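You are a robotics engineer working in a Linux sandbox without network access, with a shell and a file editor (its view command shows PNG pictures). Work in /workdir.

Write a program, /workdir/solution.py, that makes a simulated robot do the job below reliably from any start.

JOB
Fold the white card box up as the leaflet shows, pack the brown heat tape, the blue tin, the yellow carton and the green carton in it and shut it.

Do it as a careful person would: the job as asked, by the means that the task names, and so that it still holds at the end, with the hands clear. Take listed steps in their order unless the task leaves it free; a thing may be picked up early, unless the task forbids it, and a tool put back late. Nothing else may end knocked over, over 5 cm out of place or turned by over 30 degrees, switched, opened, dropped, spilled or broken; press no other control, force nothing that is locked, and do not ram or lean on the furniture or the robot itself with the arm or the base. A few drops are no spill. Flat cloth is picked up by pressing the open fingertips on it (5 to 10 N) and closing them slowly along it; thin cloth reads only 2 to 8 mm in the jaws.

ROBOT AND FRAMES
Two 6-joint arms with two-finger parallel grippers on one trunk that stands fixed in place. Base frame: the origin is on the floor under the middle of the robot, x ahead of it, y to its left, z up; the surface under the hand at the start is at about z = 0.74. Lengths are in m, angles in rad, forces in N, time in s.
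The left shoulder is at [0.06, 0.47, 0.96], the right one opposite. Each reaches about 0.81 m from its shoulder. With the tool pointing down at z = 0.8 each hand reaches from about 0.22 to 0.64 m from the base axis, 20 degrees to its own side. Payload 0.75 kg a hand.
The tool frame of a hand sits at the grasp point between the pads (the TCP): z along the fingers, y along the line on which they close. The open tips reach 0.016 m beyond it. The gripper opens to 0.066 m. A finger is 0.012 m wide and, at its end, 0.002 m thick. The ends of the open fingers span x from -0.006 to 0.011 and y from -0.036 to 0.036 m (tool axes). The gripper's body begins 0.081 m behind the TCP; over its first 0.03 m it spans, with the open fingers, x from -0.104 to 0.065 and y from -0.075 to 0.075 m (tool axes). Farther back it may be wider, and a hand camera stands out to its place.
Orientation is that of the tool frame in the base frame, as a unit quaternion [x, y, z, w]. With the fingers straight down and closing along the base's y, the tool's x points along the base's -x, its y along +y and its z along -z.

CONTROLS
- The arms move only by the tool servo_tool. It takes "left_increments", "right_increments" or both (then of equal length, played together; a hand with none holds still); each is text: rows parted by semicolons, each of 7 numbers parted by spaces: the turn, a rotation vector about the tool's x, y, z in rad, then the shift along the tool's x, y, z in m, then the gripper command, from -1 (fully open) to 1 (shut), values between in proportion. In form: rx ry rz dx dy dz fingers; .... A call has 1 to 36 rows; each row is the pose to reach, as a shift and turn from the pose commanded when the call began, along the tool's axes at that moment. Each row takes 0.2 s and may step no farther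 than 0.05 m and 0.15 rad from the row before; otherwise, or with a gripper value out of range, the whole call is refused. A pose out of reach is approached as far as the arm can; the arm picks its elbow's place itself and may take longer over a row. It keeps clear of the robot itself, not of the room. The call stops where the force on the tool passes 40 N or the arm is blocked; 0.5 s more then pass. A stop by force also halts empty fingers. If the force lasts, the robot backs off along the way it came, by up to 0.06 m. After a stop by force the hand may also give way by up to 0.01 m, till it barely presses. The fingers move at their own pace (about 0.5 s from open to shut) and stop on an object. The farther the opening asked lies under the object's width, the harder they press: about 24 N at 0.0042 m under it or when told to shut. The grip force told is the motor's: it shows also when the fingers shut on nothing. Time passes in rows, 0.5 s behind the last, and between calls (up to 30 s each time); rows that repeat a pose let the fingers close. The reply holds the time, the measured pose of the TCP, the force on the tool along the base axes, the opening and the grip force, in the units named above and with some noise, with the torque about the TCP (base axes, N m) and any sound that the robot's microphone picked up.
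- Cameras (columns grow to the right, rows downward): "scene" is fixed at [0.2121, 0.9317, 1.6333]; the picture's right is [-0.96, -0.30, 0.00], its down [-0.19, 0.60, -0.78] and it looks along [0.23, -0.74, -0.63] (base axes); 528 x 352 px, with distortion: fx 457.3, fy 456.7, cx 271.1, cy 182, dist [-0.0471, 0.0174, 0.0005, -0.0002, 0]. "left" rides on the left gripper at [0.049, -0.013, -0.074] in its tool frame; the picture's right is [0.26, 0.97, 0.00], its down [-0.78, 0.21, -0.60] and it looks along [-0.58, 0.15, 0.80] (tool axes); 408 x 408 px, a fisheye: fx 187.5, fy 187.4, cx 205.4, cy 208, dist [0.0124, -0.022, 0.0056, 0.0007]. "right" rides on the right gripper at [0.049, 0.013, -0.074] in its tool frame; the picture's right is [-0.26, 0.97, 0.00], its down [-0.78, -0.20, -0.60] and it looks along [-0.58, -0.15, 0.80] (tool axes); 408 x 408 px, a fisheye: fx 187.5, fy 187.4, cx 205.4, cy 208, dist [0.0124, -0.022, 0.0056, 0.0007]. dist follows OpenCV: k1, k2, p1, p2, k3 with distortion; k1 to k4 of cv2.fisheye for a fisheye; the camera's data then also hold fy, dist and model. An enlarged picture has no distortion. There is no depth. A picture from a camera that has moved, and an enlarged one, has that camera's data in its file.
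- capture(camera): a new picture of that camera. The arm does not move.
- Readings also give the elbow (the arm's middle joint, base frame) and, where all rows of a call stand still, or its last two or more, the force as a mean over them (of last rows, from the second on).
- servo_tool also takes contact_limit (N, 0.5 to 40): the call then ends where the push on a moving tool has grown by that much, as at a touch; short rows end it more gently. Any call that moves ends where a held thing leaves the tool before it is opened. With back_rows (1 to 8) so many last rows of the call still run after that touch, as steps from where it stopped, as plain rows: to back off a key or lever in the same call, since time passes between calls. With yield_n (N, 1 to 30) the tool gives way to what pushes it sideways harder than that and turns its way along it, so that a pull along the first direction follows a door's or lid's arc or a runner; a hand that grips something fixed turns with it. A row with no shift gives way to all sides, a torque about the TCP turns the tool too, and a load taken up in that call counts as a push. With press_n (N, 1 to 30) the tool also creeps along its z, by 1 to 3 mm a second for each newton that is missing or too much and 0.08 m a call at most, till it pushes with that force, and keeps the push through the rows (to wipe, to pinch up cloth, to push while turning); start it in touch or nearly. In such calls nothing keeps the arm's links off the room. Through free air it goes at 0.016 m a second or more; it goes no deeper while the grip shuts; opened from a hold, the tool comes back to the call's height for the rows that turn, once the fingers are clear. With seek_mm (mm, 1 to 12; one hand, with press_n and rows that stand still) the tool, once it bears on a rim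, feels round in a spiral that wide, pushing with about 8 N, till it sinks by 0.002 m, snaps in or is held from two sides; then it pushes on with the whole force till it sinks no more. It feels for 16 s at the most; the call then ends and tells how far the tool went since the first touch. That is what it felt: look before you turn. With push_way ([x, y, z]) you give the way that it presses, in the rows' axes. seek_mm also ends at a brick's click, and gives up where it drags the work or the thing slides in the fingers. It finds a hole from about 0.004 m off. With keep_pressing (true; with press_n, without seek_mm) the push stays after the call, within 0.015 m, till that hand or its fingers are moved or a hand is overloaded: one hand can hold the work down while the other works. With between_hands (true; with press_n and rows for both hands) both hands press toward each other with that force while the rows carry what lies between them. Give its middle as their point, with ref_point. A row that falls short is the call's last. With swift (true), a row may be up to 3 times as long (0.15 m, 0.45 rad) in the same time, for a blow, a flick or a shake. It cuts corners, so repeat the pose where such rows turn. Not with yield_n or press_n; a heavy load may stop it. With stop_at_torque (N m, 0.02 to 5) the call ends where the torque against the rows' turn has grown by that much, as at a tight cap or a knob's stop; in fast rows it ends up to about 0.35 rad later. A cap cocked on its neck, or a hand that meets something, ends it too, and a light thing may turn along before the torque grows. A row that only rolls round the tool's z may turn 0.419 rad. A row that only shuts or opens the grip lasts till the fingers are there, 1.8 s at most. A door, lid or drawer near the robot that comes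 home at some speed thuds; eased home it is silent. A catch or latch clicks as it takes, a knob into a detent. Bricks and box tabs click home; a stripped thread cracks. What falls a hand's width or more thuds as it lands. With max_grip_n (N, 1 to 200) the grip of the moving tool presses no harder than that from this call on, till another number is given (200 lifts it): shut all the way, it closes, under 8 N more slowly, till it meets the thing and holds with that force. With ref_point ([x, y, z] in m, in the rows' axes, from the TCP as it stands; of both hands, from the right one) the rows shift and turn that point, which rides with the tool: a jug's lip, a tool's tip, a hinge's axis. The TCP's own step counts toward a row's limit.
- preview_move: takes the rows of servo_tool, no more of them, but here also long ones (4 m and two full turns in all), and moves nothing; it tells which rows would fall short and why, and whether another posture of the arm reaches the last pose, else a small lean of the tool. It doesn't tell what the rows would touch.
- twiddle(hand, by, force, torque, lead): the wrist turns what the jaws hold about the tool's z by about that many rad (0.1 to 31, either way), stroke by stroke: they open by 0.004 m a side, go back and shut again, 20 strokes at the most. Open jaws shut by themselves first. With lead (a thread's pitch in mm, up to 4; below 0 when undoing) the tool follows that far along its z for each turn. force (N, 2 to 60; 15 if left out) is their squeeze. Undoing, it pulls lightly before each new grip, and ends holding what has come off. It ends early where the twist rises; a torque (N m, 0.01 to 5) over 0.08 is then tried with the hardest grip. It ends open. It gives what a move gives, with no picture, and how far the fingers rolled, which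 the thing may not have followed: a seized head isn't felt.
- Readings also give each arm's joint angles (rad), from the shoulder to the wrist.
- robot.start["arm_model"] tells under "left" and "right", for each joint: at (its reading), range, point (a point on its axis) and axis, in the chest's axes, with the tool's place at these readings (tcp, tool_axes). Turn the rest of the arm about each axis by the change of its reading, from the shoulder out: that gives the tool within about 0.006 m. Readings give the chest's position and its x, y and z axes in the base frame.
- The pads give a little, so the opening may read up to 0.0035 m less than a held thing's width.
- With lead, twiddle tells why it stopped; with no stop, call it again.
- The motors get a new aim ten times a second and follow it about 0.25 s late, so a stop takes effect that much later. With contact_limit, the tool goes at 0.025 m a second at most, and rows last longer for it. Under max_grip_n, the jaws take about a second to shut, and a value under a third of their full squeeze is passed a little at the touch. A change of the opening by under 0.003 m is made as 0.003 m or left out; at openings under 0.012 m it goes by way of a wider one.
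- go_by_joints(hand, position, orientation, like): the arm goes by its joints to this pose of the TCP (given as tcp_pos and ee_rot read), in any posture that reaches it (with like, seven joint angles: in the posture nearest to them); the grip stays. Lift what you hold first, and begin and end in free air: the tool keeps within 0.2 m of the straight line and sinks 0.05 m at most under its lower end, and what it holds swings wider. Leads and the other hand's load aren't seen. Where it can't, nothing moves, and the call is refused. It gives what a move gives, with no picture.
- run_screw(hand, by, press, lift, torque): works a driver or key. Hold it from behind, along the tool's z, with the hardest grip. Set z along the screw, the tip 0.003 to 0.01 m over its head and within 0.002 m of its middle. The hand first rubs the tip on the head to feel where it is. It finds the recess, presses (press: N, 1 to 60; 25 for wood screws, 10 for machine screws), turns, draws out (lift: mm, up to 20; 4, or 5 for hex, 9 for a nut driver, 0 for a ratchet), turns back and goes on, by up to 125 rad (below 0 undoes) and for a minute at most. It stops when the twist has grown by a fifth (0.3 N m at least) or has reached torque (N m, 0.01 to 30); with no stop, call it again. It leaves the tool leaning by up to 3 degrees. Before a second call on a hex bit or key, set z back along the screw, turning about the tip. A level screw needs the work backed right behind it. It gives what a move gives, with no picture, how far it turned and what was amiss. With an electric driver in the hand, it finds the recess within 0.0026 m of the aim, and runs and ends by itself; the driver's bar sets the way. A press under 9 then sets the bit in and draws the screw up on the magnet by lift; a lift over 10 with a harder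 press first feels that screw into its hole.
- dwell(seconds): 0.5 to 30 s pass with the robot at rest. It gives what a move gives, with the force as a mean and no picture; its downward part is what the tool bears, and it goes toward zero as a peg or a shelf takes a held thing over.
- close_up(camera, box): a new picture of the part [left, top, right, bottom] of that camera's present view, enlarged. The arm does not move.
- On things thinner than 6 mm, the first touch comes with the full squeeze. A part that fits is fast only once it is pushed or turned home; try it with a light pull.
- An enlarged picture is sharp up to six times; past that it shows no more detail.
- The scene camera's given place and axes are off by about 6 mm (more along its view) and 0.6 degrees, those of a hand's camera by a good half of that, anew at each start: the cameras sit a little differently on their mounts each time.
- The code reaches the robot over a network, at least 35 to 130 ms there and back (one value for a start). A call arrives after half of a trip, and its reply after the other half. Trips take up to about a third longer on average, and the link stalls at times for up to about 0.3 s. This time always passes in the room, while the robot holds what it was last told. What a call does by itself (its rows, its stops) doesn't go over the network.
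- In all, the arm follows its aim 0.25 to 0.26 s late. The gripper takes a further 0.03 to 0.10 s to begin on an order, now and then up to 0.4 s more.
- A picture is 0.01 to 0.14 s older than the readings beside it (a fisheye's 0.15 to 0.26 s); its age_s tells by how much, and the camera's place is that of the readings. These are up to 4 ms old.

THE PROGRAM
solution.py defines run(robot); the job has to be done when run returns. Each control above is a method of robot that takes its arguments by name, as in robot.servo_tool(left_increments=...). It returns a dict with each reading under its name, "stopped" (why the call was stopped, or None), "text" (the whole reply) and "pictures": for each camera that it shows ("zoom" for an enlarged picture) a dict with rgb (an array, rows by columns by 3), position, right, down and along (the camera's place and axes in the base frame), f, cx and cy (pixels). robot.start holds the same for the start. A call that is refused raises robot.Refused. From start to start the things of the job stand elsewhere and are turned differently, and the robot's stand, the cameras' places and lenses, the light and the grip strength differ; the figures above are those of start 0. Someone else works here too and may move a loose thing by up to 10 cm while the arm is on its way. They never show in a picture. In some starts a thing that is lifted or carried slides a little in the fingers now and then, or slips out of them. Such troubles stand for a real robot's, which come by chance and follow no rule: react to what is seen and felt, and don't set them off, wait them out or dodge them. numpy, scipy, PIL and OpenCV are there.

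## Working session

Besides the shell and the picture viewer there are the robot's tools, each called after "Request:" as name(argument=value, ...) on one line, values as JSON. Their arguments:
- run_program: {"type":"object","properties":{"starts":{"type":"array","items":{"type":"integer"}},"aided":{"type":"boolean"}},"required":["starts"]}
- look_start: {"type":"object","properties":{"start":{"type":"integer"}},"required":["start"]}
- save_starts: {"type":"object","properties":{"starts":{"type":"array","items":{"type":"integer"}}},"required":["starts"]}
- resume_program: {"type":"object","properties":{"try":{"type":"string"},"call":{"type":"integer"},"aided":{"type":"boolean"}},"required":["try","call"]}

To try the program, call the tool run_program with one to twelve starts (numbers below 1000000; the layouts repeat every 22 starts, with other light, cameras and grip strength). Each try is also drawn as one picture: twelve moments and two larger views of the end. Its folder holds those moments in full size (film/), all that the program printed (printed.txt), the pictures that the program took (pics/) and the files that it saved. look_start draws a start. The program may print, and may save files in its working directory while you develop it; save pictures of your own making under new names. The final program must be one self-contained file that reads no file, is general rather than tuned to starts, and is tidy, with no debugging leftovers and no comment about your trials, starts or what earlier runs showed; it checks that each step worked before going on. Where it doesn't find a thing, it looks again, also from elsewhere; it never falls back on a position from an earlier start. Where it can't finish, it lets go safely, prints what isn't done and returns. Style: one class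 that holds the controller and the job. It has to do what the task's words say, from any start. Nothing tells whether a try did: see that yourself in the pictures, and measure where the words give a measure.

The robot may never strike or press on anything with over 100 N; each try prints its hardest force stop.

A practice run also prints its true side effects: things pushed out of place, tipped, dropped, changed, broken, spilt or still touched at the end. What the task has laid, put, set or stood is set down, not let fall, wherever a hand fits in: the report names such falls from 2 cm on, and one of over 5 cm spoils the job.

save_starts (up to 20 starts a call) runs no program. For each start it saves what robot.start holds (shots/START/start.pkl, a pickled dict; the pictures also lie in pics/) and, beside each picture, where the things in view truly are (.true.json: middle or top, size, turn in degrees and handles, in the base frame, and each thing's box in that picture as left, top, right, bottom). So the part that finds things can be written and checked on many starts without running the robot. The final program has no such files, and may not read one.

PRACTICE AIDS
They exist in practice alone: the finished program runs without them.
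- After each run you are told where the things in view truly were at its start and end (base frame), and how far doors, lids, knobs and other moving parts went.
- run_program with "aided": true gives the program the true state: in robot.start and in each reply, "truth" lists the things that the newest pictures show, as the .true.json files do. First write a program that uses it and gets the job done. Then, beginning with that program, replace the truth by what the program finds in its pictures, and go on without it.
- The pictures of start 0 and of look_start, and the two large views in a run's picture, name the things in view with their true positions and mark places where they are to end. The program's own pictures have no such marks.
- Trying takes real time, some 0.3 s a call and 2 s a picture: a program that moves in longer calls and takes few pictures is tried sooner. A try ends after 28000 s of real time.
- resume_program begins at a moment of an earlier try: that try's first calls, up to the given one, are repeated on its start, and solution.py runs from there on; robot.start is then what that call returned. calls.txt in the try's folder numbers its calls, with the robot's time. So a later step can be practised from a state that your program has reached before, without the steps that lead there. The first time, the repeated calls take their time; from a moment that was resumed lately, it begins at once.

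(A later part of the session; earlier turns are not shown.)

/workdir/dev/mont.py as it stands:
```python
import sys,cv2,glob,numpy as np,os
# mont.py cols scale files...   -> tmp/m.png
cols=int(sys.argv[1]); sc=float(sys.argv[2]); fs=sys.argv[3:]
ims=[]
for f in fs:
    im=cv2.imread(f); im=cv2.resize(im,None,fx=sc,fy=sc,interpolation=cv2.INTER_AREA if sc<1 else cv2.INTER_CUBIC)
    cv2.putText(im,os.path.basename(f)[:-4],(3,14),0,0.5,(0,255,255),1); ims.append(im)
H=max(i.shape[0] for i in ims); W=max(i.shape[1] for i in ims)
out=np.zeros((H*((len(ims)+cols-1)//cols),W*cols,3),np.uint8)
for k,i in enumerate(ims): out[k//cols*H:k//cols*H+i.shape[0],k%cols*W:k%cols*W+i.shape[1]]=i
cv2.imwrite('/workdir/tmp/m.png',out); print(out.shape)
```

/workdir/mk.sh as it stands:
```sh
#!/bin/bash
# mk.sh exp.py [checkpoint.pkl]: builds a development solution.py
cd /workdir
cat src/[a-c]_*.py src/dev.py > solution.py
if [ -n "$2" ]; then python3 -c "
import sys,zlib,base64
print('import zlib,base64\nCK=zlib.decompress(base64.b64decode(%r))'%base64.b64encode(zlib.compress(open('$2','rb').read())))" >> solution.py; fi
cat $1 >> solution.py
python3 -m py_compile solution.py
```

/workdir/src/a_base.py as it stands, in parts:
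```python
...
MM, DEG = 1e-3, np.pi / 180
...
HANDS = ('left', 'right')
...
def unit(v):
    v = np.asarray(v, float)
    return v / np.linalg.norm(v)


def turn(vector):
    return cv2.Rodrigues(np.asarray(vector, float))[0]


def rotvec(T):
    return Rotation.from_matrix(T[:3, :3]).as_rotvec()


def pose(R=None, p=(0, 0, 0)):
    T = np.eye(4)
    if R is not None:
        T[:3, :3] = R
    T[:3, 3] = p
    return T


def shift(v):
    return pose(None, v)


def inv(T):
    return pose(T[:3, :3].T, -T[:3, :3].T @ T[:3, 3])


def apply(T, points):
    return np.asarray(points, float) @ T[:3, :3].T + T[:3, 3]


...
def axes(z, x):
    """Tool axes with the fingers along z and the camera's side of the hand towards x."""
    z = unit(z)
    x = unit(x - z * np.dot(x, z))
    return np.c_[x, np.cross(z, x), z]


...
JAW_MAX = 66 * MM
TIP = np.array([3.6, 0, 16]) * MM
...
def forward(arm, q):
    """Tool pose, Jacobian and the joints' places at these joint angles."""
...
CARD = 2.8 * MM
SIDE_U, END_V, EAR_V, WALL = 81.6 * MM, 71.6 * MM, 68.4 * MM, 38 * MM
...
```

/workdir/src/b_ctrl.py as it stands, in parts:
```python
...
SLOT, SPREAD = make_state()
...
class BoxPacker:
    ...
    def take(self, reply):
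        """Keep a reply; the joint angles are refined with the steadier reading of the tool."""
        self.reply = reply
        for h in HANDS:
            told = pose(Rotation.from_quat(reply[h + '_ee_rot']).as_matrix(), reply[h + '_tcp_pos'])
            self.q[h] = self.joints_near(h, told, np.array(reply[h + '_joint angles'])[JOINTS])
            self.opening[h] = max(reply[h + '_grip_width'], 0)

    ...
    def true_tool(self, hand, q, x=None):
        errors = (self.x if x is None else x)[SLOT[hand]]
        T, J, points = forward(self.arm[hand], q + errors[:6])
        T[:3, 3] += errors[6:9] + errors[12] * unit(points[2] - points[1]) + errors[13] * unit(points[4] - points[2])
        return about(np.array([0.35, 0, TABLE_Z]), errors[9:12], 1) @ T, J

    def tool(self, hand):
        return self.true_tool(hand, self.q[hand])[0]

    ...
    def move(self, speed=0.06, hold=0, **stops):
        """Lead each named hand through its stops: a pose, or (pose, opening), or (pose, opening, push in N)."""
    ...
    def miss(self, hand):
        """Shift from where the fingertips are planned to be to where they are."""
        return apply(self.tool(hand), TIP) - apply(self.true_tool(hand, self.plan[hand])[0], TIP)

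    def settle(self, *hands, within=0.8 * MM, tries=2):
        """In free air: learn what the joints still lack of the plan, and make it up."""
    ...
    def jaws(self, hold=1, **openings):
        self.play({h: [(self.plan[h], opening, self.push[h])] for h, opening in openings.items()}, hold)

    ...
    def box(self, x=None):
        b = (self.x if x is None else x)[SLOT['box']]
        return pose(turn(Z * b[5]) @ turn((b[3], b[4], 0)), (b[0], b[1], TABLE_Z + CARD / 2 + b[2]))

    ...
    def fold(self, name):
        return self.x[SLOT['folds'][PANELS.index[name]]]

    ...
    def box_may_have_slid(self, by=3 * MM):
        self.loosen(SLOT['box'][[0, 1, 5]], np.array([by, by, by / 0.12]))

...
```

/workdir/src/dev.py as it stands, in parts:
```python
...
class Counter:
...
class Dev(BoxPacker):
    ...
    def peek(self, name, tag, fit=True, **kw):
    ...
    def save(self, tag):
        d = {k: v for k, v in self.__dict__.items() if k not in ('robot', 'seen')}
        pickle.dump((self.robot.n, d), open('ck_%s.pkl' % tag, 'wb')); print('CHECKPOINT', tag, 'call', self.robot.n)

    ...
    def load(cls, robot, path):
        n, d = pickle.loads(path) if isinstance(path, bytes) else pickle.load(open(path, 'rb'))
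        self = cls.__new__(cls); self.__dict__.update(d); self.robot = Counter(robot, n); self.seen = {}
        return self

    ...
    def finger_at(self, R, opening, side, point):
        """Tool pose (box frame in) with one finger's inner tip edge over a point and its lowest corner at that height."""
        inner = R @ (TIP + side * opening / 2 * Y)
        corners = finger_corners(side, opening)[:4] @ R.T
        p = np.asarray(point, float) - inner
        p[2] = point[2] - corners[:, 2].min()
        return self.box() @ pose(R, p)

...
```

```bash
cd /workdir && cat > exp/e3.py <<'E'
def run(robot):
    j = Dev.load(robot, CK); j.verbose = True
    # right hand holds the base
    Rr = axes(unit((0.1, 0.7, -1)), -Y)
    H = np.array([-0.035, -0.045, CARD / 2])
    R0 = axes(unit((0, -0.35, -1)), Y); ax = Y
    R = lambda deg: turn(ax * deg * DEG) @ R0
    E = np.array([-0.1186, 0.035, -CARD / 2])
    w = 30 * MM
    j.move(speed=0.15, hold=1, left=(j.finger_at(R(-20), w, -1, E + (-.005, 0, .03)), w))
    j.move(speed=0.15, hold=1, right=[(j.finger_at(Rr, 0, 1, H + 0.06 * Z), 0.0), (j.finger_at(Rr, 0, 1, H + 0.006 * Z), 0.0)],
        left=(j.finger_at(R(-20), w, -1, E + (-.005, 0, .005)), w))
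    j.settle('left', 'right')
    j.move(speed=0.02, hold=1, right=(j.finger_at(Rr, 0, 1, H), 0.0, -10 * Z), left=(j.finger_at(R(-20), w, -1, E + (-.004, 0, 0)), w, -1 * Z))
    j.peek('scene', 'ready', fit=False)
    j.peek('left', 'ready')
    j.save('ready')
    C = np.array([-SIDE_U, 0.035, 0])
    for a, f in ((0, 2), (0, 4), (2, 4), (4, 4), (7, 4), (10, 4), (15, 4), (20, 4), (30, 4)):
        Q = turn(ax * a * DEG)
        j.move(speed=0.02, hold=2, left=(j.finger_at(R(-20), w, -1, C + Q @ (E - C)), None, j.box()[:3, :3] @ Q @ X * f))
        T = inv(j.box()) @ j.tool('left')
        print('   a', a, 'B', apply(T, TIP - j.opening['left'] / 2 * Y) * 1000)
        j.peek('left', 'lift', fit=False)
    j.save('lift')
E
./mk.sh exp/e3.py runs/011_start7/ck_cal.pkl
```

```text
(no output)
```

Request:
resume_program(try="011_start7", call=15, aided=true)

```text
start 7: the program ran to its end; ended at 51 s after 25 calls; force stops 0; side effects: spares box is still touched; picture: runs/015_start7/film.png
truly, at the start (base frame, m): white card box middle [0.401, 0.051, 0.741], turned 175.0 degrees; brown heat tape middle [0.572, 0.182, 0.748], turned -19.0 degrees; white card box inside top [0.401, 0.05, 0.743], turned 175.0 degrees; blue tin middle [0.584, 0.081, 0.748], turned -91.0 degrees; yellow carton middle [0.565, -0.011, 0.748], turned -175.0 degrees; green carton middle [0.591, -0.101, 0.748], turned 74.0 degrees; white card box right lid wing middle [0.295, -0.119, 0.741], turned to 0.0 degrees (shut 90.0, open 0.0); white card box lid middle [0.386, -0.124, 0.741], turned to 0.0 degrees (shut 90.0, open 0.0); white card box lid flap middle [0.379, -0.205, 0.741], turned to 0.0 degrees (shut 90.0, open 0.0); white card box right back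 ear middle [0.293, -0.03, 0.741], turned to 0.0 degrees (shut 90.0, open 0.0); white card box back wall middle [0.393, -0.039, 0.741], turned to -0.0 degrees (shut 90.0, open 0.0); brass thumb nut middle [0.325, -0.313, 0.773], turned -90.0 degrees; white card box right front ear middle [0.309, 0.151, 0.741], turned to 0.0 degrees (shut 90.0, open 0.0); white card box left lid wing middle [0.476, -0.135, 0.741], turned to 0.0 degrees (shut 90.0, open 0.0); white card box wall top middle [0.411, 0.164, 0.741], turned to 0.0 degrees (shut 90.0, open 0.0); white card box front wall middle [0.409, 0.142, 0.741], turned to -0.0 degrees (shut 90.0, open 0.0)
truly, at the end (base frame, m): white card box middle [0.407, 0.051, 0.741], turned 172.0 degrees; brown heat tape middle [0.572, 0.182, 0.748], turned -19.0 degrees; white card box inside top [0.407, 0.049, 0.743], turned 172.0 degrees; blue tin middle [0.584, 0.081, 0.748], turned -91.0 degrees; yellow carton middle [0.565, -0.011, 0.748], turned -175.0 degrees; green carton middle [0.591, -0.101, 0.748], turned 74.0 degrees; white card box right side middle [0.307, 0.064, 0.742], turned to 1.4 degrees (shut 90.0, open 0.0); white card box back wall middle [0.395, -0.039, 0.741], turned to 0.2 degrees (shut 90.0, open 0.0); white card box right front ear middle [0.32, 0.155, 0.742], turned to 0.0 degrees (shut 90.0, open 0.0); white card box right back ear middle [0.296, -0.025, 0.742], turned to 0.1 degrees (shut 90.0, open 0.0); white card box front wall middle [0.419, 0.141, 0.742], turned to -0.0 degrees (shut 90.0, open 0.0); white card box lid middle [0.384, -0.124, 0.742], turned to -0.2 degrees (shut 90.0, open 0.0); white card box wall top middle [0.422, 0.163, 0.742], turned to -0.0 degrees (shut 90.0, open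 0.0); white card box right lid wing middle [0.293, -0.114, 0.742], turned to 0.0 degrees (shut 90.0, open 0.0); white card box inner wall middle [0.425, 0.185, 0.742], turned to -0.0 degrees (shut 90.0, open 0.0); white card box left back ear middle [0.495, -0.052, 0.742], turned to 0.1 degrees (shut 90.0, open 0.0)
truly, parts that move: white card box right lid wing turns from 90 (shut) to 0 (open) degrees: 0 at the start, 0 to 0 on the way, 0 at the end; white card box lid turns from 90 (shut) to 0 (open) degrees: 0 at the start, -0.2 to 0 on the way, -0.2 at the end; white card box lid flap turns from 90 (shut) to 0 (open) degrees: 0 at the start, 0 to 0 on the way, 0 at the end; white card box right back ear turns from 90 (shut) to 0 (open) degrees: 0 at the start, 0 to 0.1 on the way, 0.1 at the end; white card box back wall turns from 90 (shut) to 0 (open) degrees: -0 at the start, -0 to 0.2 on the way, 0.2 at the end; white card box right front ear turns from 90 (shut) to 0 (open) degrees: 0 at the start, 0 to 0 on the way, 0 at the end; white card box left lid wing turns from 90 (shut) to 0 (open) degrees: 0 at the start, 0 to 0 on the way, 0 at the end; white card box wall top turns from 90 (shut) to 0 (open) degrees: 0 at the start, 0 to 0 on the way, -0 at the end
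  #16 l tip [-107.5   35.3   36.6] miss [2.0 0.3 0.7] w 30.0/0N F [ 5.5 -6.1 -5.3]
  #17 r tip [-35.0 -44.7  11.8] miss [0.0 0.3 1.4] w 0.0/26N F [-5.1 -5.6  5.2] l tip [-107.3   33.0   13.3] miss [ 2.2 -2.0  2.4] w 30.0/0N F [-1.1  2.6  4.3]
  #18 l tip [-110.2   35.3   11.2] miss [-0.7  0.3  0.2] w 30.0/0N F [ 1.0 -1.0  1.0] r tip [-34.1 -44.6  10.8] miss [0.9 0.4 0.4] w 0.0/26N F [1.0 2.1 5.1]
  #19 r tip [-36.4 -45.4   9.6] miss [-1.4 -0.4 -0.8] w 0.0/26N F [-1.0  0.1  2.5]
  #20 r tip [-36.6 -47.0   3.0] miss [-1.6 -2.0 -1.4] w 0.0/26N F [-6.9 -9.2 18.9] l tip [-108.6   36.0    6.5] miss [-0.1  1.0  0.5] w 30.3/1N F [-5.8  6.0  9.9]
#21 ready box 399.9 49.9 -4.9 (T [401.0  52.0 741.0] -5 tilt 0)
#22 ready box 399.9 50.0 -4.9 (T [401.0  52.0 741.0] -5 tilt 0) fit 0.88
CHECKPOINT ready call 22
  #23 l tip [-103.2   36.3    6.5] miss [1.3 1.3 0.6] w 30.4/1N F [-6.9  5.1  5.3]
   a 0 B [-117.5   36.1    1.4]
#24 lift box 399.9 50.0 -4.9 (T [402.0  52.0 741.0] -5 tilt 0)
  #25 l tip [-99.9  38.7   6.4] miss [4.6 3.7 0.5] w 30.4/1N F [-6.7  3.4  5.2]
   a 0 B [-114.3   38.5    1.3]
#26 lift box 399.9 50.0 -4.9 (T [405.0  52.0 741.0] -6 tilt 0)
  #27 l tip [-97.4  39.8   7.7] miss [7.1 4.8 0.5] w 30.6/2N F [-0.2 -2.3 -4.2]
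   a 2 B [-111.8   39.6    2.5]
#28 lift box 399.9 50.0 -4.9 (T [406.0  51.0 741.0] -7 tilt 0) | side- 2/T2
  #29 l tip [-97.0  39.9   8.0] miss [ 7.6  4.9 -0.6] w 30.4/2N F [-0.4 -2.7 -4.1]
   a 4 B [-111.2   39.7    2.7]
#30 lift box 399.9 50.0 -4.9 (T [407.0  51.0 741.0] -7 tilt 0) | side- 2/T2
  #31 l tip [-91.8  42.7  12.0] miss [12.6  7.7  1.5] w 30.0/0N F [ 1.4 -0.4 -3.4]
   a 7 B [-105.9   42.1    6.8]
#32 lift box 399.9 50.0 -4.9 (T [407.0  51.0 741.0] -8 tilt 0)
  #33 l tip [-91.3  42.4  13.8] miss [12.9  7.4  1.4] w 30.0/0N F [ 1.9 -1.7 -5.8]
   a 10 B [-105.4   41.9    8.6]
#34 lift box 399.9 50.0 -4.9 (T [407.0  51.0 741.0] -8 tilt 0)
  #35 l tip [-91.0  41.9  17.3] miss [12.6  6.9  1.7] w 30.0/0N F [ 2.7 -2.2 -6.0]
   a 15 B [-105.1   41.4   12.1]
#36 lift box 399.9 50.0 -4.9 (T [407.0  51.0 741.0] -8 tilt 0)
  #37 l tip [-91.6  42.3  19.3] miss [11.2  7.3  0.7] w 30.0/0N F [ 1.1 -2.5 -6.1]
   a 20 B [-105.6   41.9   14.2]
#38 lift box 399.9 50.0 -4.9 (T [407.0  51.0 741.0] -8 tilt 0)
  #39 l tip [-90.3  43.6  23.0] miss [ 9.9  8.6 -1.6] w 30.0/0N F [ 1.5 -0.4 -4.5]
   a 30 B [-104.4   43.3   17.9]
#40 lift box 399.9 50.0 -4.9 (T [407.0  51.0 741.0] -8 tilt 0)
CHECKPOINT lift call 40
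```

```bash
cd /workdir && cat > exp/e2.py <<'E'
def run(robot):
    j = Dev.load(robot, CK); j.verbose = False
    R0 = axes(-Z, Y); ax = Y
    R = lambda deg: turn(ax * deg * DEG) @ R0
    def say(tag):
        T = inv(j.box()) @ j.tool('left'); r = j.reply
        print('  ', tag, 'roll %.1f' % (rotvec(T @ inv(pose(R0)))[1] / DEG), 'A', apply(T, TIP + j.opening['left'] / 2 * Y) * 1000, 'B', apply(T, TIP - j.opening['left'] / 2 * Y) * 1000, 'w %.1f g %.1f' % (j.opening['left'] * 1000, r['left_grip_force']), 'Fz', r['left_force'][2])
    for press, squeeze in ((12, 3), (20, 4)):
        E = np.array([-0.1186, 0, -CARD / 2]); w = 50 * MM
        j.move(hold=1, left=(j.finger_at(R(-7), w, -1, E + (-.004, 0, .012)), w))
        j.box_may_have_slid(); j.peek('left', 'above')
        j.move(speed=.03, hold=1, left=(j.finger_at(R(-7), w, -1, E + (-.003, 0, .0005)), w))
        j.settle('left'); say('low')
        j.move(speed=.02, hold=1, left=(j.finger_at(R(-7), w, -1, E + (.002, 0, 0)), w)); say('pushed')
        j.move(speed=.03, hold=1, left=(j.finger_at(R(-2.5), w, -1, E + (.002, 0, .0005)), w, -press * Z)); say('pressed')
        j.box_may_have_slid(); j.peek('left', 'pressed')
        A = apply(inv(j.box()) @ j.true_tool('left', j.plan['left'])[0], TIP + w / 2 * Y)
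        w2 = w - squeeze * MM
        j.jaws(left=w2); say('squeezed')
        for a in (0, 3, 6, 10, 15, 22):
            j.move(speed=0.04, hold=1, left=(j.finger_at(R(a), w, 1, A), w - (squeeze + (3 if a > 12 else 0)) * MM, -press * Z)); say(a)
            j.peek('left', 'lift', fit=False)
            if j.reply['left_grip_force'] < 1.5: break
        j.move(speed=0.06, hold=1, left=(j.finger_at(R(0), .06, 1, A + .02 * Z), .06))
        j.peek('left', 'free', fit=False)
        if j.fold('side-') > 5 * DEG: break
    j.save('lift')
E
./mk.sh exp/e2.py runs/011_start7/ck_cal.pkl
```

```text
(no output)
```

Request:
resume_program(try="011_start7", call=15, aided=true)

```text
start 7: the program ran to its end; ended at 64 s after 42 calls; force stops 0; side effects: none; picture: runs/016_start7/film.png
truly, at the start (base frame, m): white card box middle [0.401, 0.051, 0.741], turned 175.0 degrees; brown heat tape middle [0.572, 0.182, 0.748], turned -19.0 degrees; white card box inside top [0.401, 0.05, 0.743], turned 175.0 degrees; blue tin middle [0.584, 0.081, 0.748], turned -91.0 degrees; yellow carton middle [0.565, -0.011, 0.748], turned -175.0 degrees; green carton middle [0.591, -0.101, 0.748], turned 74.0 degrees; white card box right lid wing middle [0.295, -0.119, 0.741], turned to 0.0 degrees (shut 90.0, open 0.0); white card box lid middle [0.386, -0.124, 0.741], turned to 0.0 degrees (shut 90.0, open 0.0); white card box lid flap middle [0.379, -0.205, 0.741], turned to 0.0 degrees (shut 90.0, open 0.0); white card box right back ear middle [0.293, -0.03, 0.741], turned to 0.0 degrees (shut 90.0, open 0.0); white card box back wall middle [0.393, -0.039, 0.741], turned to -0.0 degrees (shut 90.0, open 0.0); brass thumb nut middle [0.325,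 -0.313, 0.773], turned -90.0 degrees; white card box right front ear middle [0.309, 0.151, 0.741], turned to 0.0 degrees (shut 90.0, open 0.0); white card box left lid wing middle [0.476, -0.135, 0.741], turned to 0.0 degrees (shut 90.0, open 0.0); white card box wall top middle [0.411, 0.164, 0.741], turned to 0.0 degrees (shut 90.0, open 0.0); white card box front wall middle [0.409, 0.142, 0.741], turned to -0.0 degrees (shut 90.0, open 0.0)
truly, at the end (base frame, m): white card box middle [0.404, 0.054, 0.741], turned 174.0 degrees; brown heat tape middle [0.572, 0.182, 0.748], turned -19.0 degrees; white card box inside top [0.403, 0.052, 0.743], turned 174.0 degrees; blue tin middle [0.584, 0.081, 0.748], turned -91.0 degrees; yellow carton middle [0.565, -0.011, 0.748], turned -175.0 degrees; green carton middle [0.591, -0.101, 0.748], turned 74.0 degrees; white card box right side middle [0.303, 0.063, 0.743], turned to 5.4 degrees (shut 90.0, open 0.0); white card box right back ear middle [0.295, -0.026, 0.743], turned to 0.1 degrees (shut 90.0, open 0.0); white card box right front ear middle [0.313, 0.155, 0.743], turned to 0.0 degrees (shut 90.0, open 0.0); white card box back wall middle [0.395, -0.037, 0.742], turned to 0.0 degrees (shut 90.0, open 0.0); white card box front wall middle [0.412, 0.144, 0.742], turned to 0.0 degrees (shut 90.0, open 0.0); white card box wall top middle [0.414, 0.166, 0.742], turned to -0.0 degrees (shut 90.0, open 0.0); white card box right lid wing middle [0.296, -0.115, 0.742], turned to 0.0 degrees (shut 90.0, open 0.0); white card box inner wall middle [0.417, 0.188, 0.742], turned to -0.0 degrees (shut 90.0, open 0.0); brass thumb nut middle [0.325, -0.313, 0.773], turned -90.0 degrees; white card box lid middle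 [0.387, -0.122, 0.742], turned to -0.0 degrees (shut 90.0, open 0.0)
truly, parts that move: white card box right lid wing turns from 90 (shut) to 0 (open) degrees: 0 at the start, 0 to 0 on the way, 0 at the end; white card box lid turns from 90 (shut) to 0 (open) degrees: 0 at the start, 0 to 0 on the way, -0 at the end; white card box lid flap turns from 90 (shut) to 0 (open) degrees: 0 at the start, 0 to 0 on the way, 0 at the end; white card box right back ear turns from 90 (shut) to 0 (open) degrees: 0 at the start, 0 to 0.1 on the way, 0.1 at the end; white card box back wall turns from 90 (shut) to 0 (open) degrees: -0 at the start, -0 to 0.2 on the way, 0 at the end; white card box right front ear turns from 90 (shut) to 0 (open) degrees: 0 at the start, 0 to 0 on the way, 0 at the end; white card box left lid wing turns from 90 (shut) to 0 (open) degrees: 0 at the start, 0 to 0 on the way, 0 at the end; white card box wall top turns from 90 (shut) to 0 (open) degrees: 0 at the start, 0 to 0 on the way, -0 at the end

   pressed roll -2.1 A [-68.3   0.3   0.0] B [-118.1    0.3   -1.8] w 49.9 g 0.1 Fz 16.3
#23 pressed box 401.0 50.3 -5.3 (T [402.0  51.0 741.0] -5 tilt 0) fit 0.96
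   squeezed roll -2.0 A [-69.9   0.2   0.2] B [-118.6    0.1   -1.5] w 48.8 g 6.2 Fz 15.2
   0 roll 0.3 A [-69.8   0.1   0.2] B [-118.4    0.0    0.5] w 48.6 g 5.7 Fz 16.2
#26 lift box 401.0 50.3 -5.3 (T [402.0  51.0 741.0] -5 tilt 0) | side- 3/T3
   3 roll 3.2 A [-69.9   0.1   0.1] B [-118.2    0.0    2.8] w 48.4 g 5.1 Fz 17.2
#28 lift box 401.0 50.3 -5.3 (T [402.0  51.0 741.0] -5 tilt 0) | side- 7/T7
   6 roll 6.1 A [-69.7   0.2   0.0] B [-117.8    0.2    5.1] w 48.3 g 4.8 Fz 16.4
#30 lift box 401.0 50.3 -5.3 (T [402.0  51.0 741.0] -5 tilt 0) | side- 11/T11
   10 roll 10.0 A [-69.7   0.4   0.1] B [-115.4    0.4    8.2] w 46.4 g 0.1 Fz 16.2
#32 lift box 401.0 50.3 -5.3 (T [402.0  51.0 741.0] -5 tilt 0)
#34 free box 401.0 50.3 -5.3 (T [403.0  51.0 741.0] -5 tilt 0)
#36 above box 401.9 50.6 -5.5 (T [403.0  51.0 741.0] -5 tilt 0) fit 0.95
   low roll -6.8 A [-72.5   0.2   4.8] B [-121.7   -0.1   -1.1] w 49.6 g 0.0 Fz -5.4
   pushed roll -6.5 A [-69.1  -0.3   3.9] B [-118.4   -0.5   -1.7] w 49.6 g 0.1 Fz 2.5
   pressed roll -2.2 A [-69.3   0.0  -0.0] B [-118.9   -0.0   -1.9] w 49.6 g 0.3 Fz 24.9
#42 pressed box 402.4 50.4 -5.4 (T [404.0  51.0 741.0] -5 tilt 0) fit 0.97
   squeezed roll -1.9 A [-70.0   0.3   0.1] B [-118.4    0.3   -1.6] w 48.4 g 9.4 Fz 24.8
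   0 roll 0.3 A [-69.9   0.4  -0.1] B [-118.3    0.4    0.1] w 48.4 g 9.0 Fz 26.1
#45 lift box 402.4 50.4 -5.4 (T [403.0  51.0 741.0] -5 tilt 0) | side- 3/T3
   3 roll 3.1 A [-69.9   0.3   0.0] B [-118.1    0.4    2.7] w 48.3 g 8.6 Fz 25.9
#47 lift box 402.4 50.4 -5.4 (T [403.0  51.0 741.0] -5 tilt 0) | side- 7/T7
   6 roll 6.0 A [-69.8   0.4  -0.0] B [-117.7    0.4    5.0] w 48.1 g 8.5 Fz 26.1
#49 lift box 402.4 50.4 -5.4 (T [403.0  51.0 741.0] -5 tilt 0) | side- 11/T11
   10 roll 9.6 A [-69.4   0.5  -0.2] B [-116.6    0.5    7.8] w 47.9 g 6.7 Fz 26.1
#51 lift box 402.4 50.4 -5.4 (T [403.0  51.0 741.0] -5 tilt 0) | side- 16/T16
   15 roll 14.5 A [-69.2   0.6  -0.2] B [-115.0    0.7   11.7] w 47.3 g 12.7 Fz 26.5
#53 lift box 402.4 50.4 -5.4 (T [403.0  51.0 741.0] -5 tilt 0) | side- 22/T22
   22 roll 20.8 A [-69.6   0.7  -0.2] B [-108.6    1.0   14.7] w 41.8 g 0.0 Fz 24.9
#55 lift box 402.4 50.4 -5.4 (T [403.0  51.0 741.0] -5 tilt 0) | side- 5/T5
#57 free box 402.4 50.4 -5.4 (T [404.0  54.0 741.0] -6 tilt 0) | side- 5/T5
CHECKPOINT lift call 57
```

```bash
cd /workdir && cat > exp/e2.py <<'E'
def run(robot):
    j = Dev.load(robot, CK); j.verbose = False
    R0 = axes(-Z, Y); ax = Y
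    R = lambda deg: turn(ax * deg * DEG) @ R0
    def say(tag):
        T = inv(j.box()) @ j.tool('left'); r = j.reply
        print('  ', tag, 'roll %.1f' % (rotvec(T @ inv(pose(R0)))[1] / DEG), 'A', apply(T, TIP + j.opening['left'] / 2 * Y) * 1000, 'B', apply(T, TIP - j.opening['left'] / 2 * Y) * 1000, 'w %.1f g %.1f' % (j.opening['left'] * 1000, r['left_grip_force']), 'F', r['left_force'], r['left_ft_torque'])
    j.x[SLOT['left'][8]] += 1.2 * MM
    press = 12
    E = np.array([-0.1186, 0, -CARD / 2]); w = 45 * MM
    j.box_may_have_slid(); j.peek('left', 'above')
    j.move(speed=.03, hold=1, left=(j.finger_at(R(-7), w, -1, E + (-.004, 0, .001)), w))
    j.settle('left'); say('low')
    j.move(speed=.02, hold=1, left=(j.finger_at(R(-7), w, -1, E + (.002, 0, 0.0005)), w)); say('pushed')
    j.move(speed=.03, hold=1, left=(j.finger_at(R(-2.5), w, -1, E + (.002, 0, .0005)), w, -press * Z)); say('pressed')
    j.box_may_have_slid(); j.peek('left', 'pressed')
    A = apply(inv(j.box()) @ j.true_tool('left', j.plan['left'])[0], TIP + w / 2 * Y)
    for a, wp, wa in ((-2.5, 44, 41), (10, 43, 39), (20, 42, 38), (25, 41, 35), (25, 37, 31), (20, 30, 25), (10, 20, 17), (0, 10, 8), (0, 8, 8)):
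        j.move(speed=0.04, hold=1, left=(j.finger_at(R(a), wp * MM, 1, A), wa * MM, -press * Z)); say(a)
        j.peek('left', 'lift', fit=False)
    j.move(speed=0.04, hold=1, left=(j.finger_at(R(0), .06, 1, A + .002 * Z), .06))
    j.peek('left', 'free', fit=False)
    j.save('lift')
E
./mk.sh exp/e2.py runs/016_start7/ck_lift.pkl
```

```text
(no output)
```

Request:
resume_program(try="016_start7", call=57, aided=true)

```text
start 7: the program ran to its end; ended at 86 s after 26 calls; force stops 0; side effects: spares box right side is still touched; picture: runs/017_start7/film.png
truly, at the start (base frame, m): white card box middle [0.401, 0.051, 0.741], turned 175.0 degrees; brown heat tape middle [0.572, 0.182, 0.748], turned -19.0 degrees; white card box inside top [0.401, 0.05, 0.743], turned 175.0 degrees; blue tin middle [0.584, 0.081, 0.748], turned -91.0 degrees; yellow carton middle [0.565, -0.011, 0.748], turned -175.0 degrees; green carton middle [0.591, -0.101, 0.748], turned 74.0 degrees; white card box right lid wing middle [0.295, -0.119, 0.741], turned to 0.0 degrees (shut 90.0, open 0.0); white card box lid middle [0.386, -0.124, 0.741], turned to 0.0 degrees (shut 90.0, open 0.0); white card box lid flap middle [0.379, -0.205, 0.741], turned to 0.0 degrees (shut 90.0, open 0.0); white card box right back ear middle [0.293, -0.03, 0.741], turned to 0.0 degrees (shut 90.0, open 0.0); white card box back wall middle [0.393, -0.039, 0.741], turned to -0.0 degrees (shut 90.0, open 0.0); brass thumb nut middle [0.325, -0.313, 0.773], turned -90.0 degrees; white card box right front ear middle [0.309, 0.151, 0.741], turned to 0.0 degrees (shut 90.0, open 0.0); white card box left lid wing middle [0.476, -0.135, 0.741], turned to 0.0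 degrees (shut 90.0, open 0.0); white card box wall top middle [0.411, 0.164, 0.741], turned to 0.0 degrees (shut 90.0, open 0.0); white card box front wall middle [0.409, 0.142, 0.741], turned to -0.0 degrees (shut 90.0, open 0.0)
truly, at the end (base frame, m): white card box middle [0.432, 0.049, 0.742], turned 173.0 degrees; brown heat tape middle [0.572, 0.182, 0.748], turned -19.0 degrees; white card box inside top [0.432, 0.047, 0.743], turned 173.0 degrees; blue tin middle [0.584, 0.081, 0.748], turned -91.0 degrees; yellow carton middle [0.575, -0.014, 0.748], turned -179.0 degrees; green carton middle [0.591, -0.101, 0.748], turned 74.0 degrees; white card box right side middle [0.333, 0.062, 0.745], turned to 9.2 degrees (shut 90.0, open 0.0); white card box right back ear middle [0.322, -0.028, 0.745], turned to 0.3 degrees (shut 90.0, open 0.0); white card box right front ear middle [0.345, 0.153, 0.745], turned to 1.3 degrees (shut 90.0, open 0.0); white card box back wall middle [0.421, -0.041, 0.741], turned to -0.0 degrees (shut 90.0, open 0.0); white card box front wall middle [0.444, 0.139, 0.742], turned to 0.8 degrees (shut 90.0, open 0.0); white card box wall top middle [0.446, 0.161, 0.742], turned to -0.0 degrees (shut 90.0, open 0.0); white card box right lid wing middle [0.32, -0.117, 0.742], turned to 0.9 degrees (shut 90.0, open 0.0); brass thumb nut middle [0.325, -0.313, 0.773], turned -90.0 degrees; white card box inner wall middle [0.449, 0.183, 0.742], turned to -0.1 degrees (shut 90.0, open 0.0); white card box lid middle [0.41, -0.126, 0.742], turned to 0.0 degrees (shut 90.0, open 0.0)
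truly, parts that move: white card box right lid wing turns from 90 (shut) to 0 (open) degrees: 0 at the start, 0 to 0.9 on the way, 0.9 at the end; white card box lid turns from 90 (shut) to 0 (open) degrees: 0 at the start, -0.3 to 0 on the way, 0 at the end; white card box lid flap turns from 90 (shut) to 0 (open) degrees: 0 at the start, 0 to 0 on the way, 0 at the end; white card box right back ear turns from 90 (shut) to 0 (open) degrees: 0 at the start, 0 to 0.3 on the way, 0.3 at the end; white card box back wall turns from 90 (shut) to 0 (open) degrees: -0 at the start, -0 to 0.3 on the way, -0 at the end; white card box right front ear turns from 90 (shut) to 0 (open) degrees: 0 at the start, 0 to 1.3 on the way, 1.3 at the end; white card box left lid wing turns from 90 (shut) to 0 (open) degrees: 0 at the start, 0 to 0 on the way, 0 at the end; white card box wall top turns from 90 (shut) to 0 (open) degrees: 0 at the start, 0 to 0 on the way, -0 at the end
#58 above box 402.9 53.6 -5.6 (T [404.0  54.0 741.0] -6 tilt 0) fit 0.98 | side- 6/T5
   low roll -7.3 A [-77.8   0.3   5.2] B [-122.5    0.3   -0.6] w 45.1 g 0.0 F [5.6, -9.2, -5.1] [0.14, 0.11, -0.02]
   pushed roll -6.9 A [-74.5   0.8   4.6] B [-119.3    1.0   -0.8] w 45.1 g 0.2 F [-5.5, 9.1, 3.7] [-0.04, -0.04, 0.0]
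   pressed roll -2.3 A [-73.9   1.2   1.3] B [-118.8    1.1   -0.5] w 44.9 g 0.0 F [-5.3, 7.4, 19.4] [0.06, -0.52, 0.06]
#63 pressed box 402.9 53.4 -5.6 (T [404.0  54.0 741.0] -6 tilt 0) fit 0.97 | side- 6/T5
   -2.5 roll -2.4 A [-74.3   1.3   1.3] B [-118.0    1.2   -0.5] w 43.7 g 9.2 F [-4.2, 7.3, 18.6] [0.04, -0.37, 0.0]
#65 lift box 402.9 53.4 -5.6 (T [404.0  54.0 741.0] -6 tilt 0) | side- 5/T5
   10 roll 9.8 A [-74.1   1.2   1.2] B [-116.3    1.2    8.5] w 42.9 g 11.6 F [-6.8, 10.1, 20.5] [0.02, -0.58, 0.22]
#67 lift box 402.9 53.4 -5.6 (T [404.0  54.0 741.0] -6 tilt 0) | side- 20/T20
   20 roll 19.6 A [-74.1   1.4   1.1] B [-113.8    1.3   15.2] w 42.1 g 9.6 F [-8.5, 9.4, 20.8] [0.12, -0.54, 0.26]
#69 lift box 402.9 53.4 -5.6 (T [404.0  54.0 741.0] -6 tilt 0) | side- 32/T32
   25 roll 24.3 A [-76.2   1.1   1.2] B [-110.6    1.2   16.7] w 37.8 g 4.8 F [-9.9, 10.9, 20.7] [0.09, -0.51, 0.17]
#71 lift box 402.9 53.4 -5.6 (T [406.0  53.0 741.0] -6 tilt 0) | side- 32/T32
   25 roll 25.0 A [-78.1   0.5   2.4] B [-108.1    0.7   16.3] w 33.1 g 6.7 F [-8.0, 8.0, 22.5] [0.37, -0.21, 0.15]
#73 lift box 402.9 53.4 -5.6 (T [408.0  51.0 741.0] -6 tilt 0) | side- 31/T31
   20 roll 19.6 A [-77.3  -1.3   4.0] B [-105.3   -1.1   13.9] w 29.7 g 16.7 F [2.5, -3.8, 14.5] [0.28, 0.09, 0.03]
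#75 lift box 402.9 53.4 -5.6 (T [412.0  49.0 741.0] -6 tilt 0) | side- 26/T26
   10 roll 10.4 A [-77.8  -2.7   3.8] B [-104.2   -2.5    8.7] w 26.8 g 26.3 F [-0.3, -3.0, 15.1] [0.25, 0.06, 0.0]
#77 lift box 402.9 53.4 -5.6 (T [415.0  48.0 741.0] -6 tilt 0) | side- 17/T17
   0 roll 0.6 A [-79.1  -5.2   4.3] B [-97.5  -4.9   4.4] w 18.4 g 33.3 F [-1.7, -4.7, 13.6] [0.25, -0.1, 0.07]
#79 lift box 402.9 53.4 -5.6 (T [423.0  45.0 742.0] -6 tilt 0) | side- 11/T11
   0 roll 0.6 A [-78.9  -5.3   4.1] B [-97.3  -5.0   4.3] w 18.4 g 32.8 F [-12.8, 10.7, 24.9] [0.0, -0.52, 0.29]
#81 lift box 402.9 53.4 -5.6 (T [423.0  45.0 742.0] -6 tilt 0) | side- 11/T11
#83 free box 402.9 53.4 -5.6 (T [432.0  49.0 742.0] -7 tilt 0) | side- 9/T9
CHECKPOINT lift call 83
```

```bash
cd /workdir && cat > exp/e2.py <<'E'
def run(robot):
    j = Dev.load(robot, CK); j.verbose = False
    R0 = axes(unit((0, -.35, -1)), Y); ax = Y
    R = lambda deg: turn(ax * deg * DEG) @ R0
    def say(tag):
        T = inv(j.box()) @ j.tool('left'); r = j.reply
        print('  ', tag, 'roll %.1f' % (rotvec(T @ inv(pose(R0)))[1] / DEG), 'A', apply(T, TIP + j.opening['left'] / 2 * Y) * 1000, 'B', apply(T, TIP - j.opening['left'] / 2 * Y) * 1000, 'w %.1f g %.1f' % (j.opening['left'] * 1000, r['left_grip_force']), 'F', r['left_force'], r['left_ft_torque'])
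    j.x[SLOT['left'][8]] += 1.2 * MM
    press = 14
    E = np.array([-0.1186, 0, -CARD / 2]); w = 45 * MM
    j.box_may_have_slid(); j.peek('left', 'above')
    j.move(speed=.05, hold=1, left=(j.finger_at(R(-7), w, -1, E + (-.004, 0, .001)), w))
    j.settle('left'); say('low')
    j.move(speed=.02, hold=1, left=(j.finger_at(R(-7), w, -1, E + (.002, 0, 0.0005)), w)); say('pushed')
    j.move(speed=.03, hold=1, left=(j.finger_at(R(-2.5), w, -1, E + (.002, 0, .0005)), w, -press * Z)); say('pressed')
    j.box_may_have_slid(); j.peek('left', 'pressed')
    A = apply(inv(j.box()) @ j.true_tool('left', j.plan['left'])[0], TIP + w / 2 * Y); A[2] = CARD / 2
    for a, wp, wa in ((-2.5, 44, 41), (10, 43, 41), (20, 42, 38), (30, 41, 38), (40, 40, 38), (50, 39, 35)):
        j.move(speed=0.06, hold=1, left=(j.finger_at(R(a), wp * MM, 1, A), wa * MM, -press * Z)); say(a)
        j.peek('left', 'lift', fit=False)
    j.save('up')
    j.move(speed=0.04, hold=1, left=(j.finger_at(R(50), .06, 1, A + .002 * Z), .06))
    j.peek('left', 'free', fit=False)
    j.robot.dwell(seconds=20)
    j.peek('left', 'free', fit=False)
    j.save('lift')
E
./mk.sh exp/e2.py runs/016_start7/ck_lift.pkl
```

```text
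(no output)
```

Request:
resume_program(try="016_start7", call=57, aided=true)

```text
start 7: the program crashed; ended at 79 s after 16 calls; force stops 0; side effects: none; picture: runs/018_start7/film.png
truly, at the start (base frame, m): white card box middle [0.401, 0.051, 0.741], turned 175.0 degrees; brown heat tape middle [0.572, 0.182, 0.748], turned -19.0 degrees; white card box inside top [0.401, 0.05, 0.743], turned 175.0 degrees; blue tin middle [0.584, 0.081, 0.748], turned -91.0 degrees; yellow carton middle [0.565, -0.011, 0.748], turned -175.0 degrees; green carton middle [0.591, -0.101, 0.748], turned 74.0 degrees; white card box right lid wing middle [0.295, -0.119, 0.741], turned to 0.0 degrees (shut 90.0, open 0.0); white card box lid middle [0.386, -0.124, 0.741], turned to 0.0 degrees (shut 90.0, open 0.0); white card box lid flap middle [0.379, -0.205, 0.741], turned to 0.0 degrees (shut 90.0, open 0.0); white card box right back ear middle [0.293, -0.03, 0.741], turned to 0.0 degrees (shut 90.0, open 0.0); white card box back wall middle [0.393, -0.039, 0.741], turned to -0.0 degrees (shut 90.0, open 0.0); brass thumb nut middle [0.325, -0.313, 0.773], turned -90.0 degrees; white card box right front ear middle [0.309, 0.151, 0.741], turned to 0.0 degrees (shut 90.0, open 0.0); white card box left lid wing middle [0.476, -0.135, 0.741], turned to 0.0 degrees (shut 90.0, open 0.0); white card box wall top middle [0.411, 0.164, 0.741], turned to 0.0 degrees (shut 90.0, open 0.0); white card box front wall middle [0.409, 0.142, 0.741], turned to -0.0 degrees (shut 90.0, open 0.0)
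truly, at the end (base frame, m): white card box middle [0.408, 0.052, 0.742], turned 175.0 degrees; brown heat tape middle [0.572, 0.182, 0.748], turned -19.0 degrees; white card box inside top [0.407, 0.051, 0.743], turned 175.0 degrees; blue tin middle [0.584, 0.081, 0.748], turned -91.0 degrees; yellow carton middle [0.565, -0.011, 0.748], turned -175.0 degrees; green carton middle [0.591, -0.101, 0.748], turned 74.0 degrees; white card box right side middle [0.309, 0.061, 0.75], turned to 26.1 degrees (shut 90.0, open 0.0); white card box right front ear middle [0.318, 0.153, 0.75], turned to 0.0 degrees (shut 90.0, open 0.0); white card box right back ear middle [0.301, -0.028, 0.75], turned to 0.1 degrees (shut 90.0, open 0.0); white card box front wall middle [0.416, 0.143, 0.742], turned to 0.2 degrees (shut 90.0, open 0.0); white card box back wall middle [0.399, -0.038, 0.742], turned to 0.1 degrees (shut 90.0, open 0.0); white card box wall top middle [0.418, 0.165, 0.742], turned to -0.0 degrees (shut 90.0, open 0.0); white card box inner wall middle [0.42, 0.187, 0.742], turned to -0.0 degrees (shut 90.0, open 0.0); white card box right lid wing middle [0.3, -0.117, 0.742], turned to 0.0 degrees (shut 90.0, open 0.0); white card box left side middle [0.508, 0.043, 0.742], turned to 0.0 degrees (shut 90.0, open 0.0); brass thumb nut middle [0.325, -0.313, 0.773], turned -90.0 degrees
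truly, parts that move: white card box right lid wing turns from 90 (shut) to 0 (open) degrees: 0 at the start, 0 to 0 on the way, 0 at the end; white card box lid turns from 90 (shut) to 0 (open) degrees: 0 at the start, 0 to 0 on the way, -0 at the end; white card box lid flap turns from 90 (shut) to 0 (open) degrees: 0 at the start, 0 to 0 on the way, 0 at the end; white card box right back ear turns from 90 (shut) to 0 (open) degrees: 0 at the start, 0 to 0.1 on the way, 0.1 at the end; white card box back wall turns from 90 (shut) to 0 (open) degrees: -0 at the start, -0 to 0.2 on the way, 0.1 at the end; white card box right front ear turns from 90 (shut) to 0 (open) degrees: 0 at the start, 0 to 0 on the way, 0 at the end; white card box left lid wing turns from 90 (shut) to 0 (open) degrees: 0 at the start, 0 to 0 on the way, 0 at the end; white card box wall top turns from 90 (shut) to 0 (open) degrees: 0 at the start, 0 to 0 on the way, -0 at the end
#58 above box 402.9 53.6 -5.6 (T [404.0  54.0 741.0] -6 tilt 0) fit 0.98 | side- 6/T5
   low roll -6.9 A [-78.6   0.5   6.8] B [-122.4    0.3    1.6] w 44.1 g 0.0 F [4.8, -7.7, -5.8] [0.11, 0.04, -0.08]
   pushed roll -7.0 A [-73.8  -0.5   6.7] B [-117.7   -0.5    1.2] w 44.2 g 0.2 F [-5.8, 6.3, 5.1] [-0.04, -0.08, 0.05]
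   pressed roll -2.4 A [-73.7  -0.4   3.1] B [-117.8    0.0    1.3] w 44.1 g 0.1 F [-5.2, 5.3, 20.9] [-0.03, -0.5, 0.15]
#62 pressed box 403.9 54.0 -5.8 (T [404.0  54.0 741.0] -6 tilt 0) fit 0.94 | side- 6/T5
   -2.5 roll -2.2 A [-74.8  -1.1   2.9] B [-118.1   -0.8    1.3] w 43.3 g 7.6 F [-3.8, 1.8, 19.5] [0.02, -0.43, 0.19]
#64 lift box 403.9 54.0 -5.8 (T [404.0  54.0 741.0] -6 tilt 0) | side- 6/T6
   10 roll 9.8 A [-74.2  -0.9   2.8] B [-116.4   -0.3   10.2] w 42.8 g 5.9 F [-5.6, 5.3, 20.1] [0.12, -0.47, 0.35]
#66 lift box 403.9 54.0 -5.8 (T [404.0  53.0 741.0] -6 tilt 0) | side- 20/T20
   20 roll 19.2 A [-74.3  -0.9   2.7] B [-113.4   -0.1   16.4] w 41.5 g 11.0 F [-7.9, 6.3, 21.0] [0.07, -0.51, 0.04]
#68 lift box 403.9 54.0 -5.8 (T [404.0  53.0 741.0] -6 tilt 0) | side- 31/T31
   30 roll 28.8 A [-74.2  -0.9   2.8] B [-109.8   -0.1   22.4] w 40.6 g 7.7 F [-8.1, 7.7, 23.4] [0.0, -0.44, -0.05]
#70 lift box 403.9 54.0 -5.8 (T [404.0  53.0 741.0] -6 tilt 0) | side- 42/T42
   40 roll 38.4 A [-74.1  -1.0   2.6] B [-104.7   -0.4   26.9] w 39.1 g 8.5 F [-10.3, 8.0, 23.9] [-0.1, -0.28, -0.24]
#72 lift box 403.9 54.0 -5.8 (T [405.0  53.0 741.0] -6 tilt 0) | side- 52/T52
Traceback (most recent call last):
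  File "solution.py", line 774, in run
    j.move(speed=0.06, hold=1, left=(j.finger_at(R(a), wp * MM, 1, A), wa * MM, -press * Z)); say(a)
    ~~~~~~^^^^^^^^^^^^^^^^^^^^^^^^^^^^^^^^^^^^^^^^^^^^^^^^^^^^^^^^^^^^^^^^^^^^^^^^^^^^^^^^^^
  File "solution.py", line 421, in move
    self.play(routes, hold)
    ~~~~~~~~~^^^^^^^^^^^^^^
  File "solution.py", line 454, in play
    raise Trouble(f'a move was cut short: {self.reply["stopped"] or self.reply["text"][:300]}')
<run_path>.Trouble: a move was cut short: stopped in row 4 (left hand): the held thing left the tool; the commanded pose is now the measured one
```

```bash
cd /workdir && cat >> src/dev.py <<'E'

    def resync(self, n):
        self.robot.n = n
        self.take(self.robot.start)
        for h in HANDS:
            if h == 'left':
                self.aim[h], self.plan[h] = forward(self.arm[h], self.q[h])[0], self.q[h]
                self.sense[h], self.trim[h], self.push[h] = np.zeros(6), np.zeros(6), np.zeros(3)

    def tip_at(self, R, opening, side, point):
        return self.box() @ pose(R, np.asarray(point, float) - R @ (TIP + side * opening / 2 * Y))


def run(robot):
    import traceback
    j = Dev.load(robot, CK) if 'CK' in globals() else Dev(Counter(robot))
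    try:
        job(j)
    except Trouble:
        print(traceback.format_exc()[-400:])
    j.save('end')
E
cat > exp/e4.py <<'E'
def job(j):
    j.resync(73)
    j.x[SLOT['left'][8]] += 1.2 * MM
    R0 = axes(unit((0, -.35, -1)), Y); ax = Y
    R = lambda deg: turn(ax * deg * DEG) @ R0
    w = JAW_MAX
    j.move(speed=0.1, hold=1, left=(shift((0, 0, .04)) @ j.tool('left'), w))
    j.move(speed=0.1, hold=2, left=j.finger_at(R(-52), w, -1, (-.13, .02, .02)))
    j.box_may_have_slid(); j.peek('left', 'before')
    Rr = axes(unit((0.0, 0.8, -1)), -Y)
    H = np.array([0.05, -0.03, CARD / 2])
    j.move(speed=0.15, right=[(j.finger_at(Rr, w, -1, H + 0.06 * Z), w), (j.finger_at(Rr, w, -1, H + 0.006 * Z), w)])
    j.move(speed=0.02, hold=1, right=(j.finger_at(Rr, w, -1, H), w, -15 * Z))
    j.move(speed=0.05, hold=1, left=[j.finger_at(R(-52), w, -1, (-.13, .02, .001)), j.finger_at(R(-52), w, -1, (-.11, .02, .001))])
    j.peek('scene', 'ready', fit=False)
    j.save('ready')
    C = np.array([-SIDE_U, 0.02, 0])
    at = lambda a: j.tip_at(R(np.clip(a - 90, -52, 10)), w, -1, C + turn(ax * a * DEG) @ (-.028, 0, -CARD / 2))
    last = 25
    for top, wait in ((70, 0), (70, 20), (70, 0), (100, 0), (125, 0), (150, 0)):
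        j.move(speed=.06, hold=1, left=[at(a) for a in np.arange(last, top + 1, 5)])
        print('  F', j.reply['left_force'], 'miss', j.miss('left') * 1000)
        if wait: j.robot.dwell(seconds=wait)
        j.peek('left', 'top', fit=False)
        last = top - 50
        j.move(speed=.06, hold=1, left=[at(a) for a in np.arange(top, last - 1, -5)])
        j.peek('left', 'rest', fit=False)
    j.robot.dwell(seconds=30)
    j.peek('left', 'rest', fit=False)
E
./mk.sh exp/e4.py runs/016_start7/ck_lift.pkl
```

```text
(no output)
```

Request:
resume_program(try="018_start7", call=73, aided=true)

```text
start 7: the program ran to its end; ended at 84 s after 2 calls; force stops 0; side effects: none; picture: runs/019_start7/film.png
truly, at the start (base frame, m): white card box middle [0.401, 0.051, 0.741], turned 175.0 degrees; brown heat tape middle [0.572, 0.182, 0.748], turned -19.0 degrees; white card box inside top [0.401, 0.05, 0.743], turned 175.0 degrees; blue tin middle [0.584, 0.081, 0.748], turned -91.0 degrees; yellow carton middle [0.565, -0.011, 0.748], turned -175.0 degrees; green carton middle [0.591, -0.101, 0.748], turned 74.0 degrees; white card box right lid wing middle [0.295, -0.119, 0.741], turned to 0.0 degrees (shut 90.0, open 0.0); white card box lid middle [0.386, -0.124, 0.741], turned to 0.0 degrees (shut 90.0, open 0.0); white card box lid flap middle [0.379, -0.205, 0.741], turned to 0.0 degrees (shut 90.0, open 0.0); white card box right back ear middle [0.293, -0.03, 0.741], turned to 0.0 degrees (shut 90.0, open 0.0); white card box back wall middle [0.393, -0.039, 0.741], turned to -0.0 degrees (shut 90.0, open 0.0); brass thumb nut middle [0.325, -0.313, 0.773], turned -90.0 degrees; white card box right front ear middle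 [0.309, 0.151, 0.741], turned to 0.0 degrees (shut 90.0, open 0.0); white card box left lid wing middle [0.476, -0.135, 0.741], turned to 0.0 degrees (shut 90.0, open 0.0); white card box wall top middle [0.411, 0.164, 0.741], turned to 0.0 degrees (shut 90.0, open 0.0); white card box front wall middle [0.409, 0.142, 0.741], turned to -0.0 degrees (shut 90.0, open 0.0)
truly, at the end (base frame, m): white card box middle [0.416, 0.057, 0.742], turned 176.0 degrees; brown heat tape middle [0.572, 0.182, 0.748], turned -19.0 degrees; white card box inside top [0.416, 0.055, 0.743], turned 176.0 degrees; blue tin middle [0.584, 0.081, 0.748], turned -91.0 degrees; yellow carton middle [0.565, -0.011, 0.748], turned -175.0 degrees; green carton middle [0.591, -0.101, 0.748], turned 74.0 degrees; white card box right side middle [0.317, 0.064, 0.75], turned to 26.0 degrees (shut 90.0, open 0.0); white card box right front ear middle [0.324, 0.155, 0.75], turned to -0.1 degrees (shut 90.0, open 0.0); white card box right back ear middle [0.311, -0.026, 0.75], turned to 0.1 degrees (shut 90.0, open 0.0); white card box front wall middle [0.423, 0.147, 0.742], turned to -0.4 degrees (shut 90.0, open 0.0); white card box wall top middle [0.424, 0.17, 0.742], turned to -0.1 degrees (shut 90.0, open 0.0); white card box back wall middle [0.409, -0.034, 0.742], turned to 0.1 degrees (shut 90.0, open 0.0); white card box inner wall middle [0.426, 0.192, 0.742], turned to -0.0 degrees (shut 90.0, open 0.0); brass thumb nut middle [0.325, -0.313, 0.773], turned -90.0 degrees; white card box right lid wing middle [0.312, -0.115, 0.742], turned to 0.0 degrees (shut 90.0, open 0.0); white card box left side middle [0.516, 0.049, 0.742], turned to -0.0 degrees (shut 90.0, open 0.0)
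truly, parts that move: white card box right lid wing turns from 90 (shut) to 0 (open) degrees: 0 at the start, 0 to 0 on the way, 0 at the end; white card box lid turns from 90 (shut) to 0 (open) degrees: 0 at the start, 0 to 0 on the way, -0 at the end; white card box lid flap turns from 90 (shut) to 0 (open) degrees: 0 at the start, 0 to 0 on the way, 0 at the end; white card box right back ear turns from 90 (shut) to 0 (open) degrees: 0 at the start, 0 to 0.1 on the way, 0.1 at the end; white card box back wall turns from 90 (shut) to 0 (open) degrees: -0 at the start, -0 to 1.9 on the way, 0.1 at the end; white card box right front ear turns from 90 (shut) to 0 (open) degrees: 0 at the start, -0.1 to 0 on the way, -0.1 at the end; white card box left lid wing turns from 90 (shut) to 0 (open) degrees: 0 at the start, 0 to 0 on the way, 0 at the end; white card box wall top turns from 90 (shut) to 0 (open) degrees: 0 at the start, -0.1 to 0 on the way, -0.1 at the end
  #75 left hand out of reach, approached as far as the arm can: row 12 (row 12: the arm would meet the robot's body; short by 0.005 m and 0.035 rad)
t: {self.reply["stopped"] or self.reply["text"][:300]}')
<run_path>.Trouble: a move was cut short: time_s: 84.0
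left_tcp_pos: [0.2817, 0.0733, 0.801]
left_ee_rot: [0.757, 0.579, 0.053, 0.298]
left_force: [1.6, -1.9, 0.3]
left_ft_torque: [-0.03, 0.09, -0.07]
left_grip_width: 0.0645
left_grip_force: 0.0
left_joint angles: [1.166, 0.415, 0.0, 2.117, -1.424, 0.244, 0.677]
left_elbow: [0.1289, 0.308, 

CHECKPOINT end call 75
```

```bash
cd /workdir && python3 dev/mont.py 3 1.2 shots/5/pics/000_scene.png shots/6/pics/000_scene.png shots/3/pics/000_scene.png shots/13/pics/000_scene.png shots/19/pics/000_scene.png runs/019_start7/film/11*; ls runs/019_start7/film/
```

```text
(960, 2304, 3)
00_64s.png
01_64s.png
02_69s.png
03_69s.png
04_69s.png
05_75s.png
06_75s.png
07_81s.png
08_81s.png
09_81s.png
10_84s.png
11_84s.png
```

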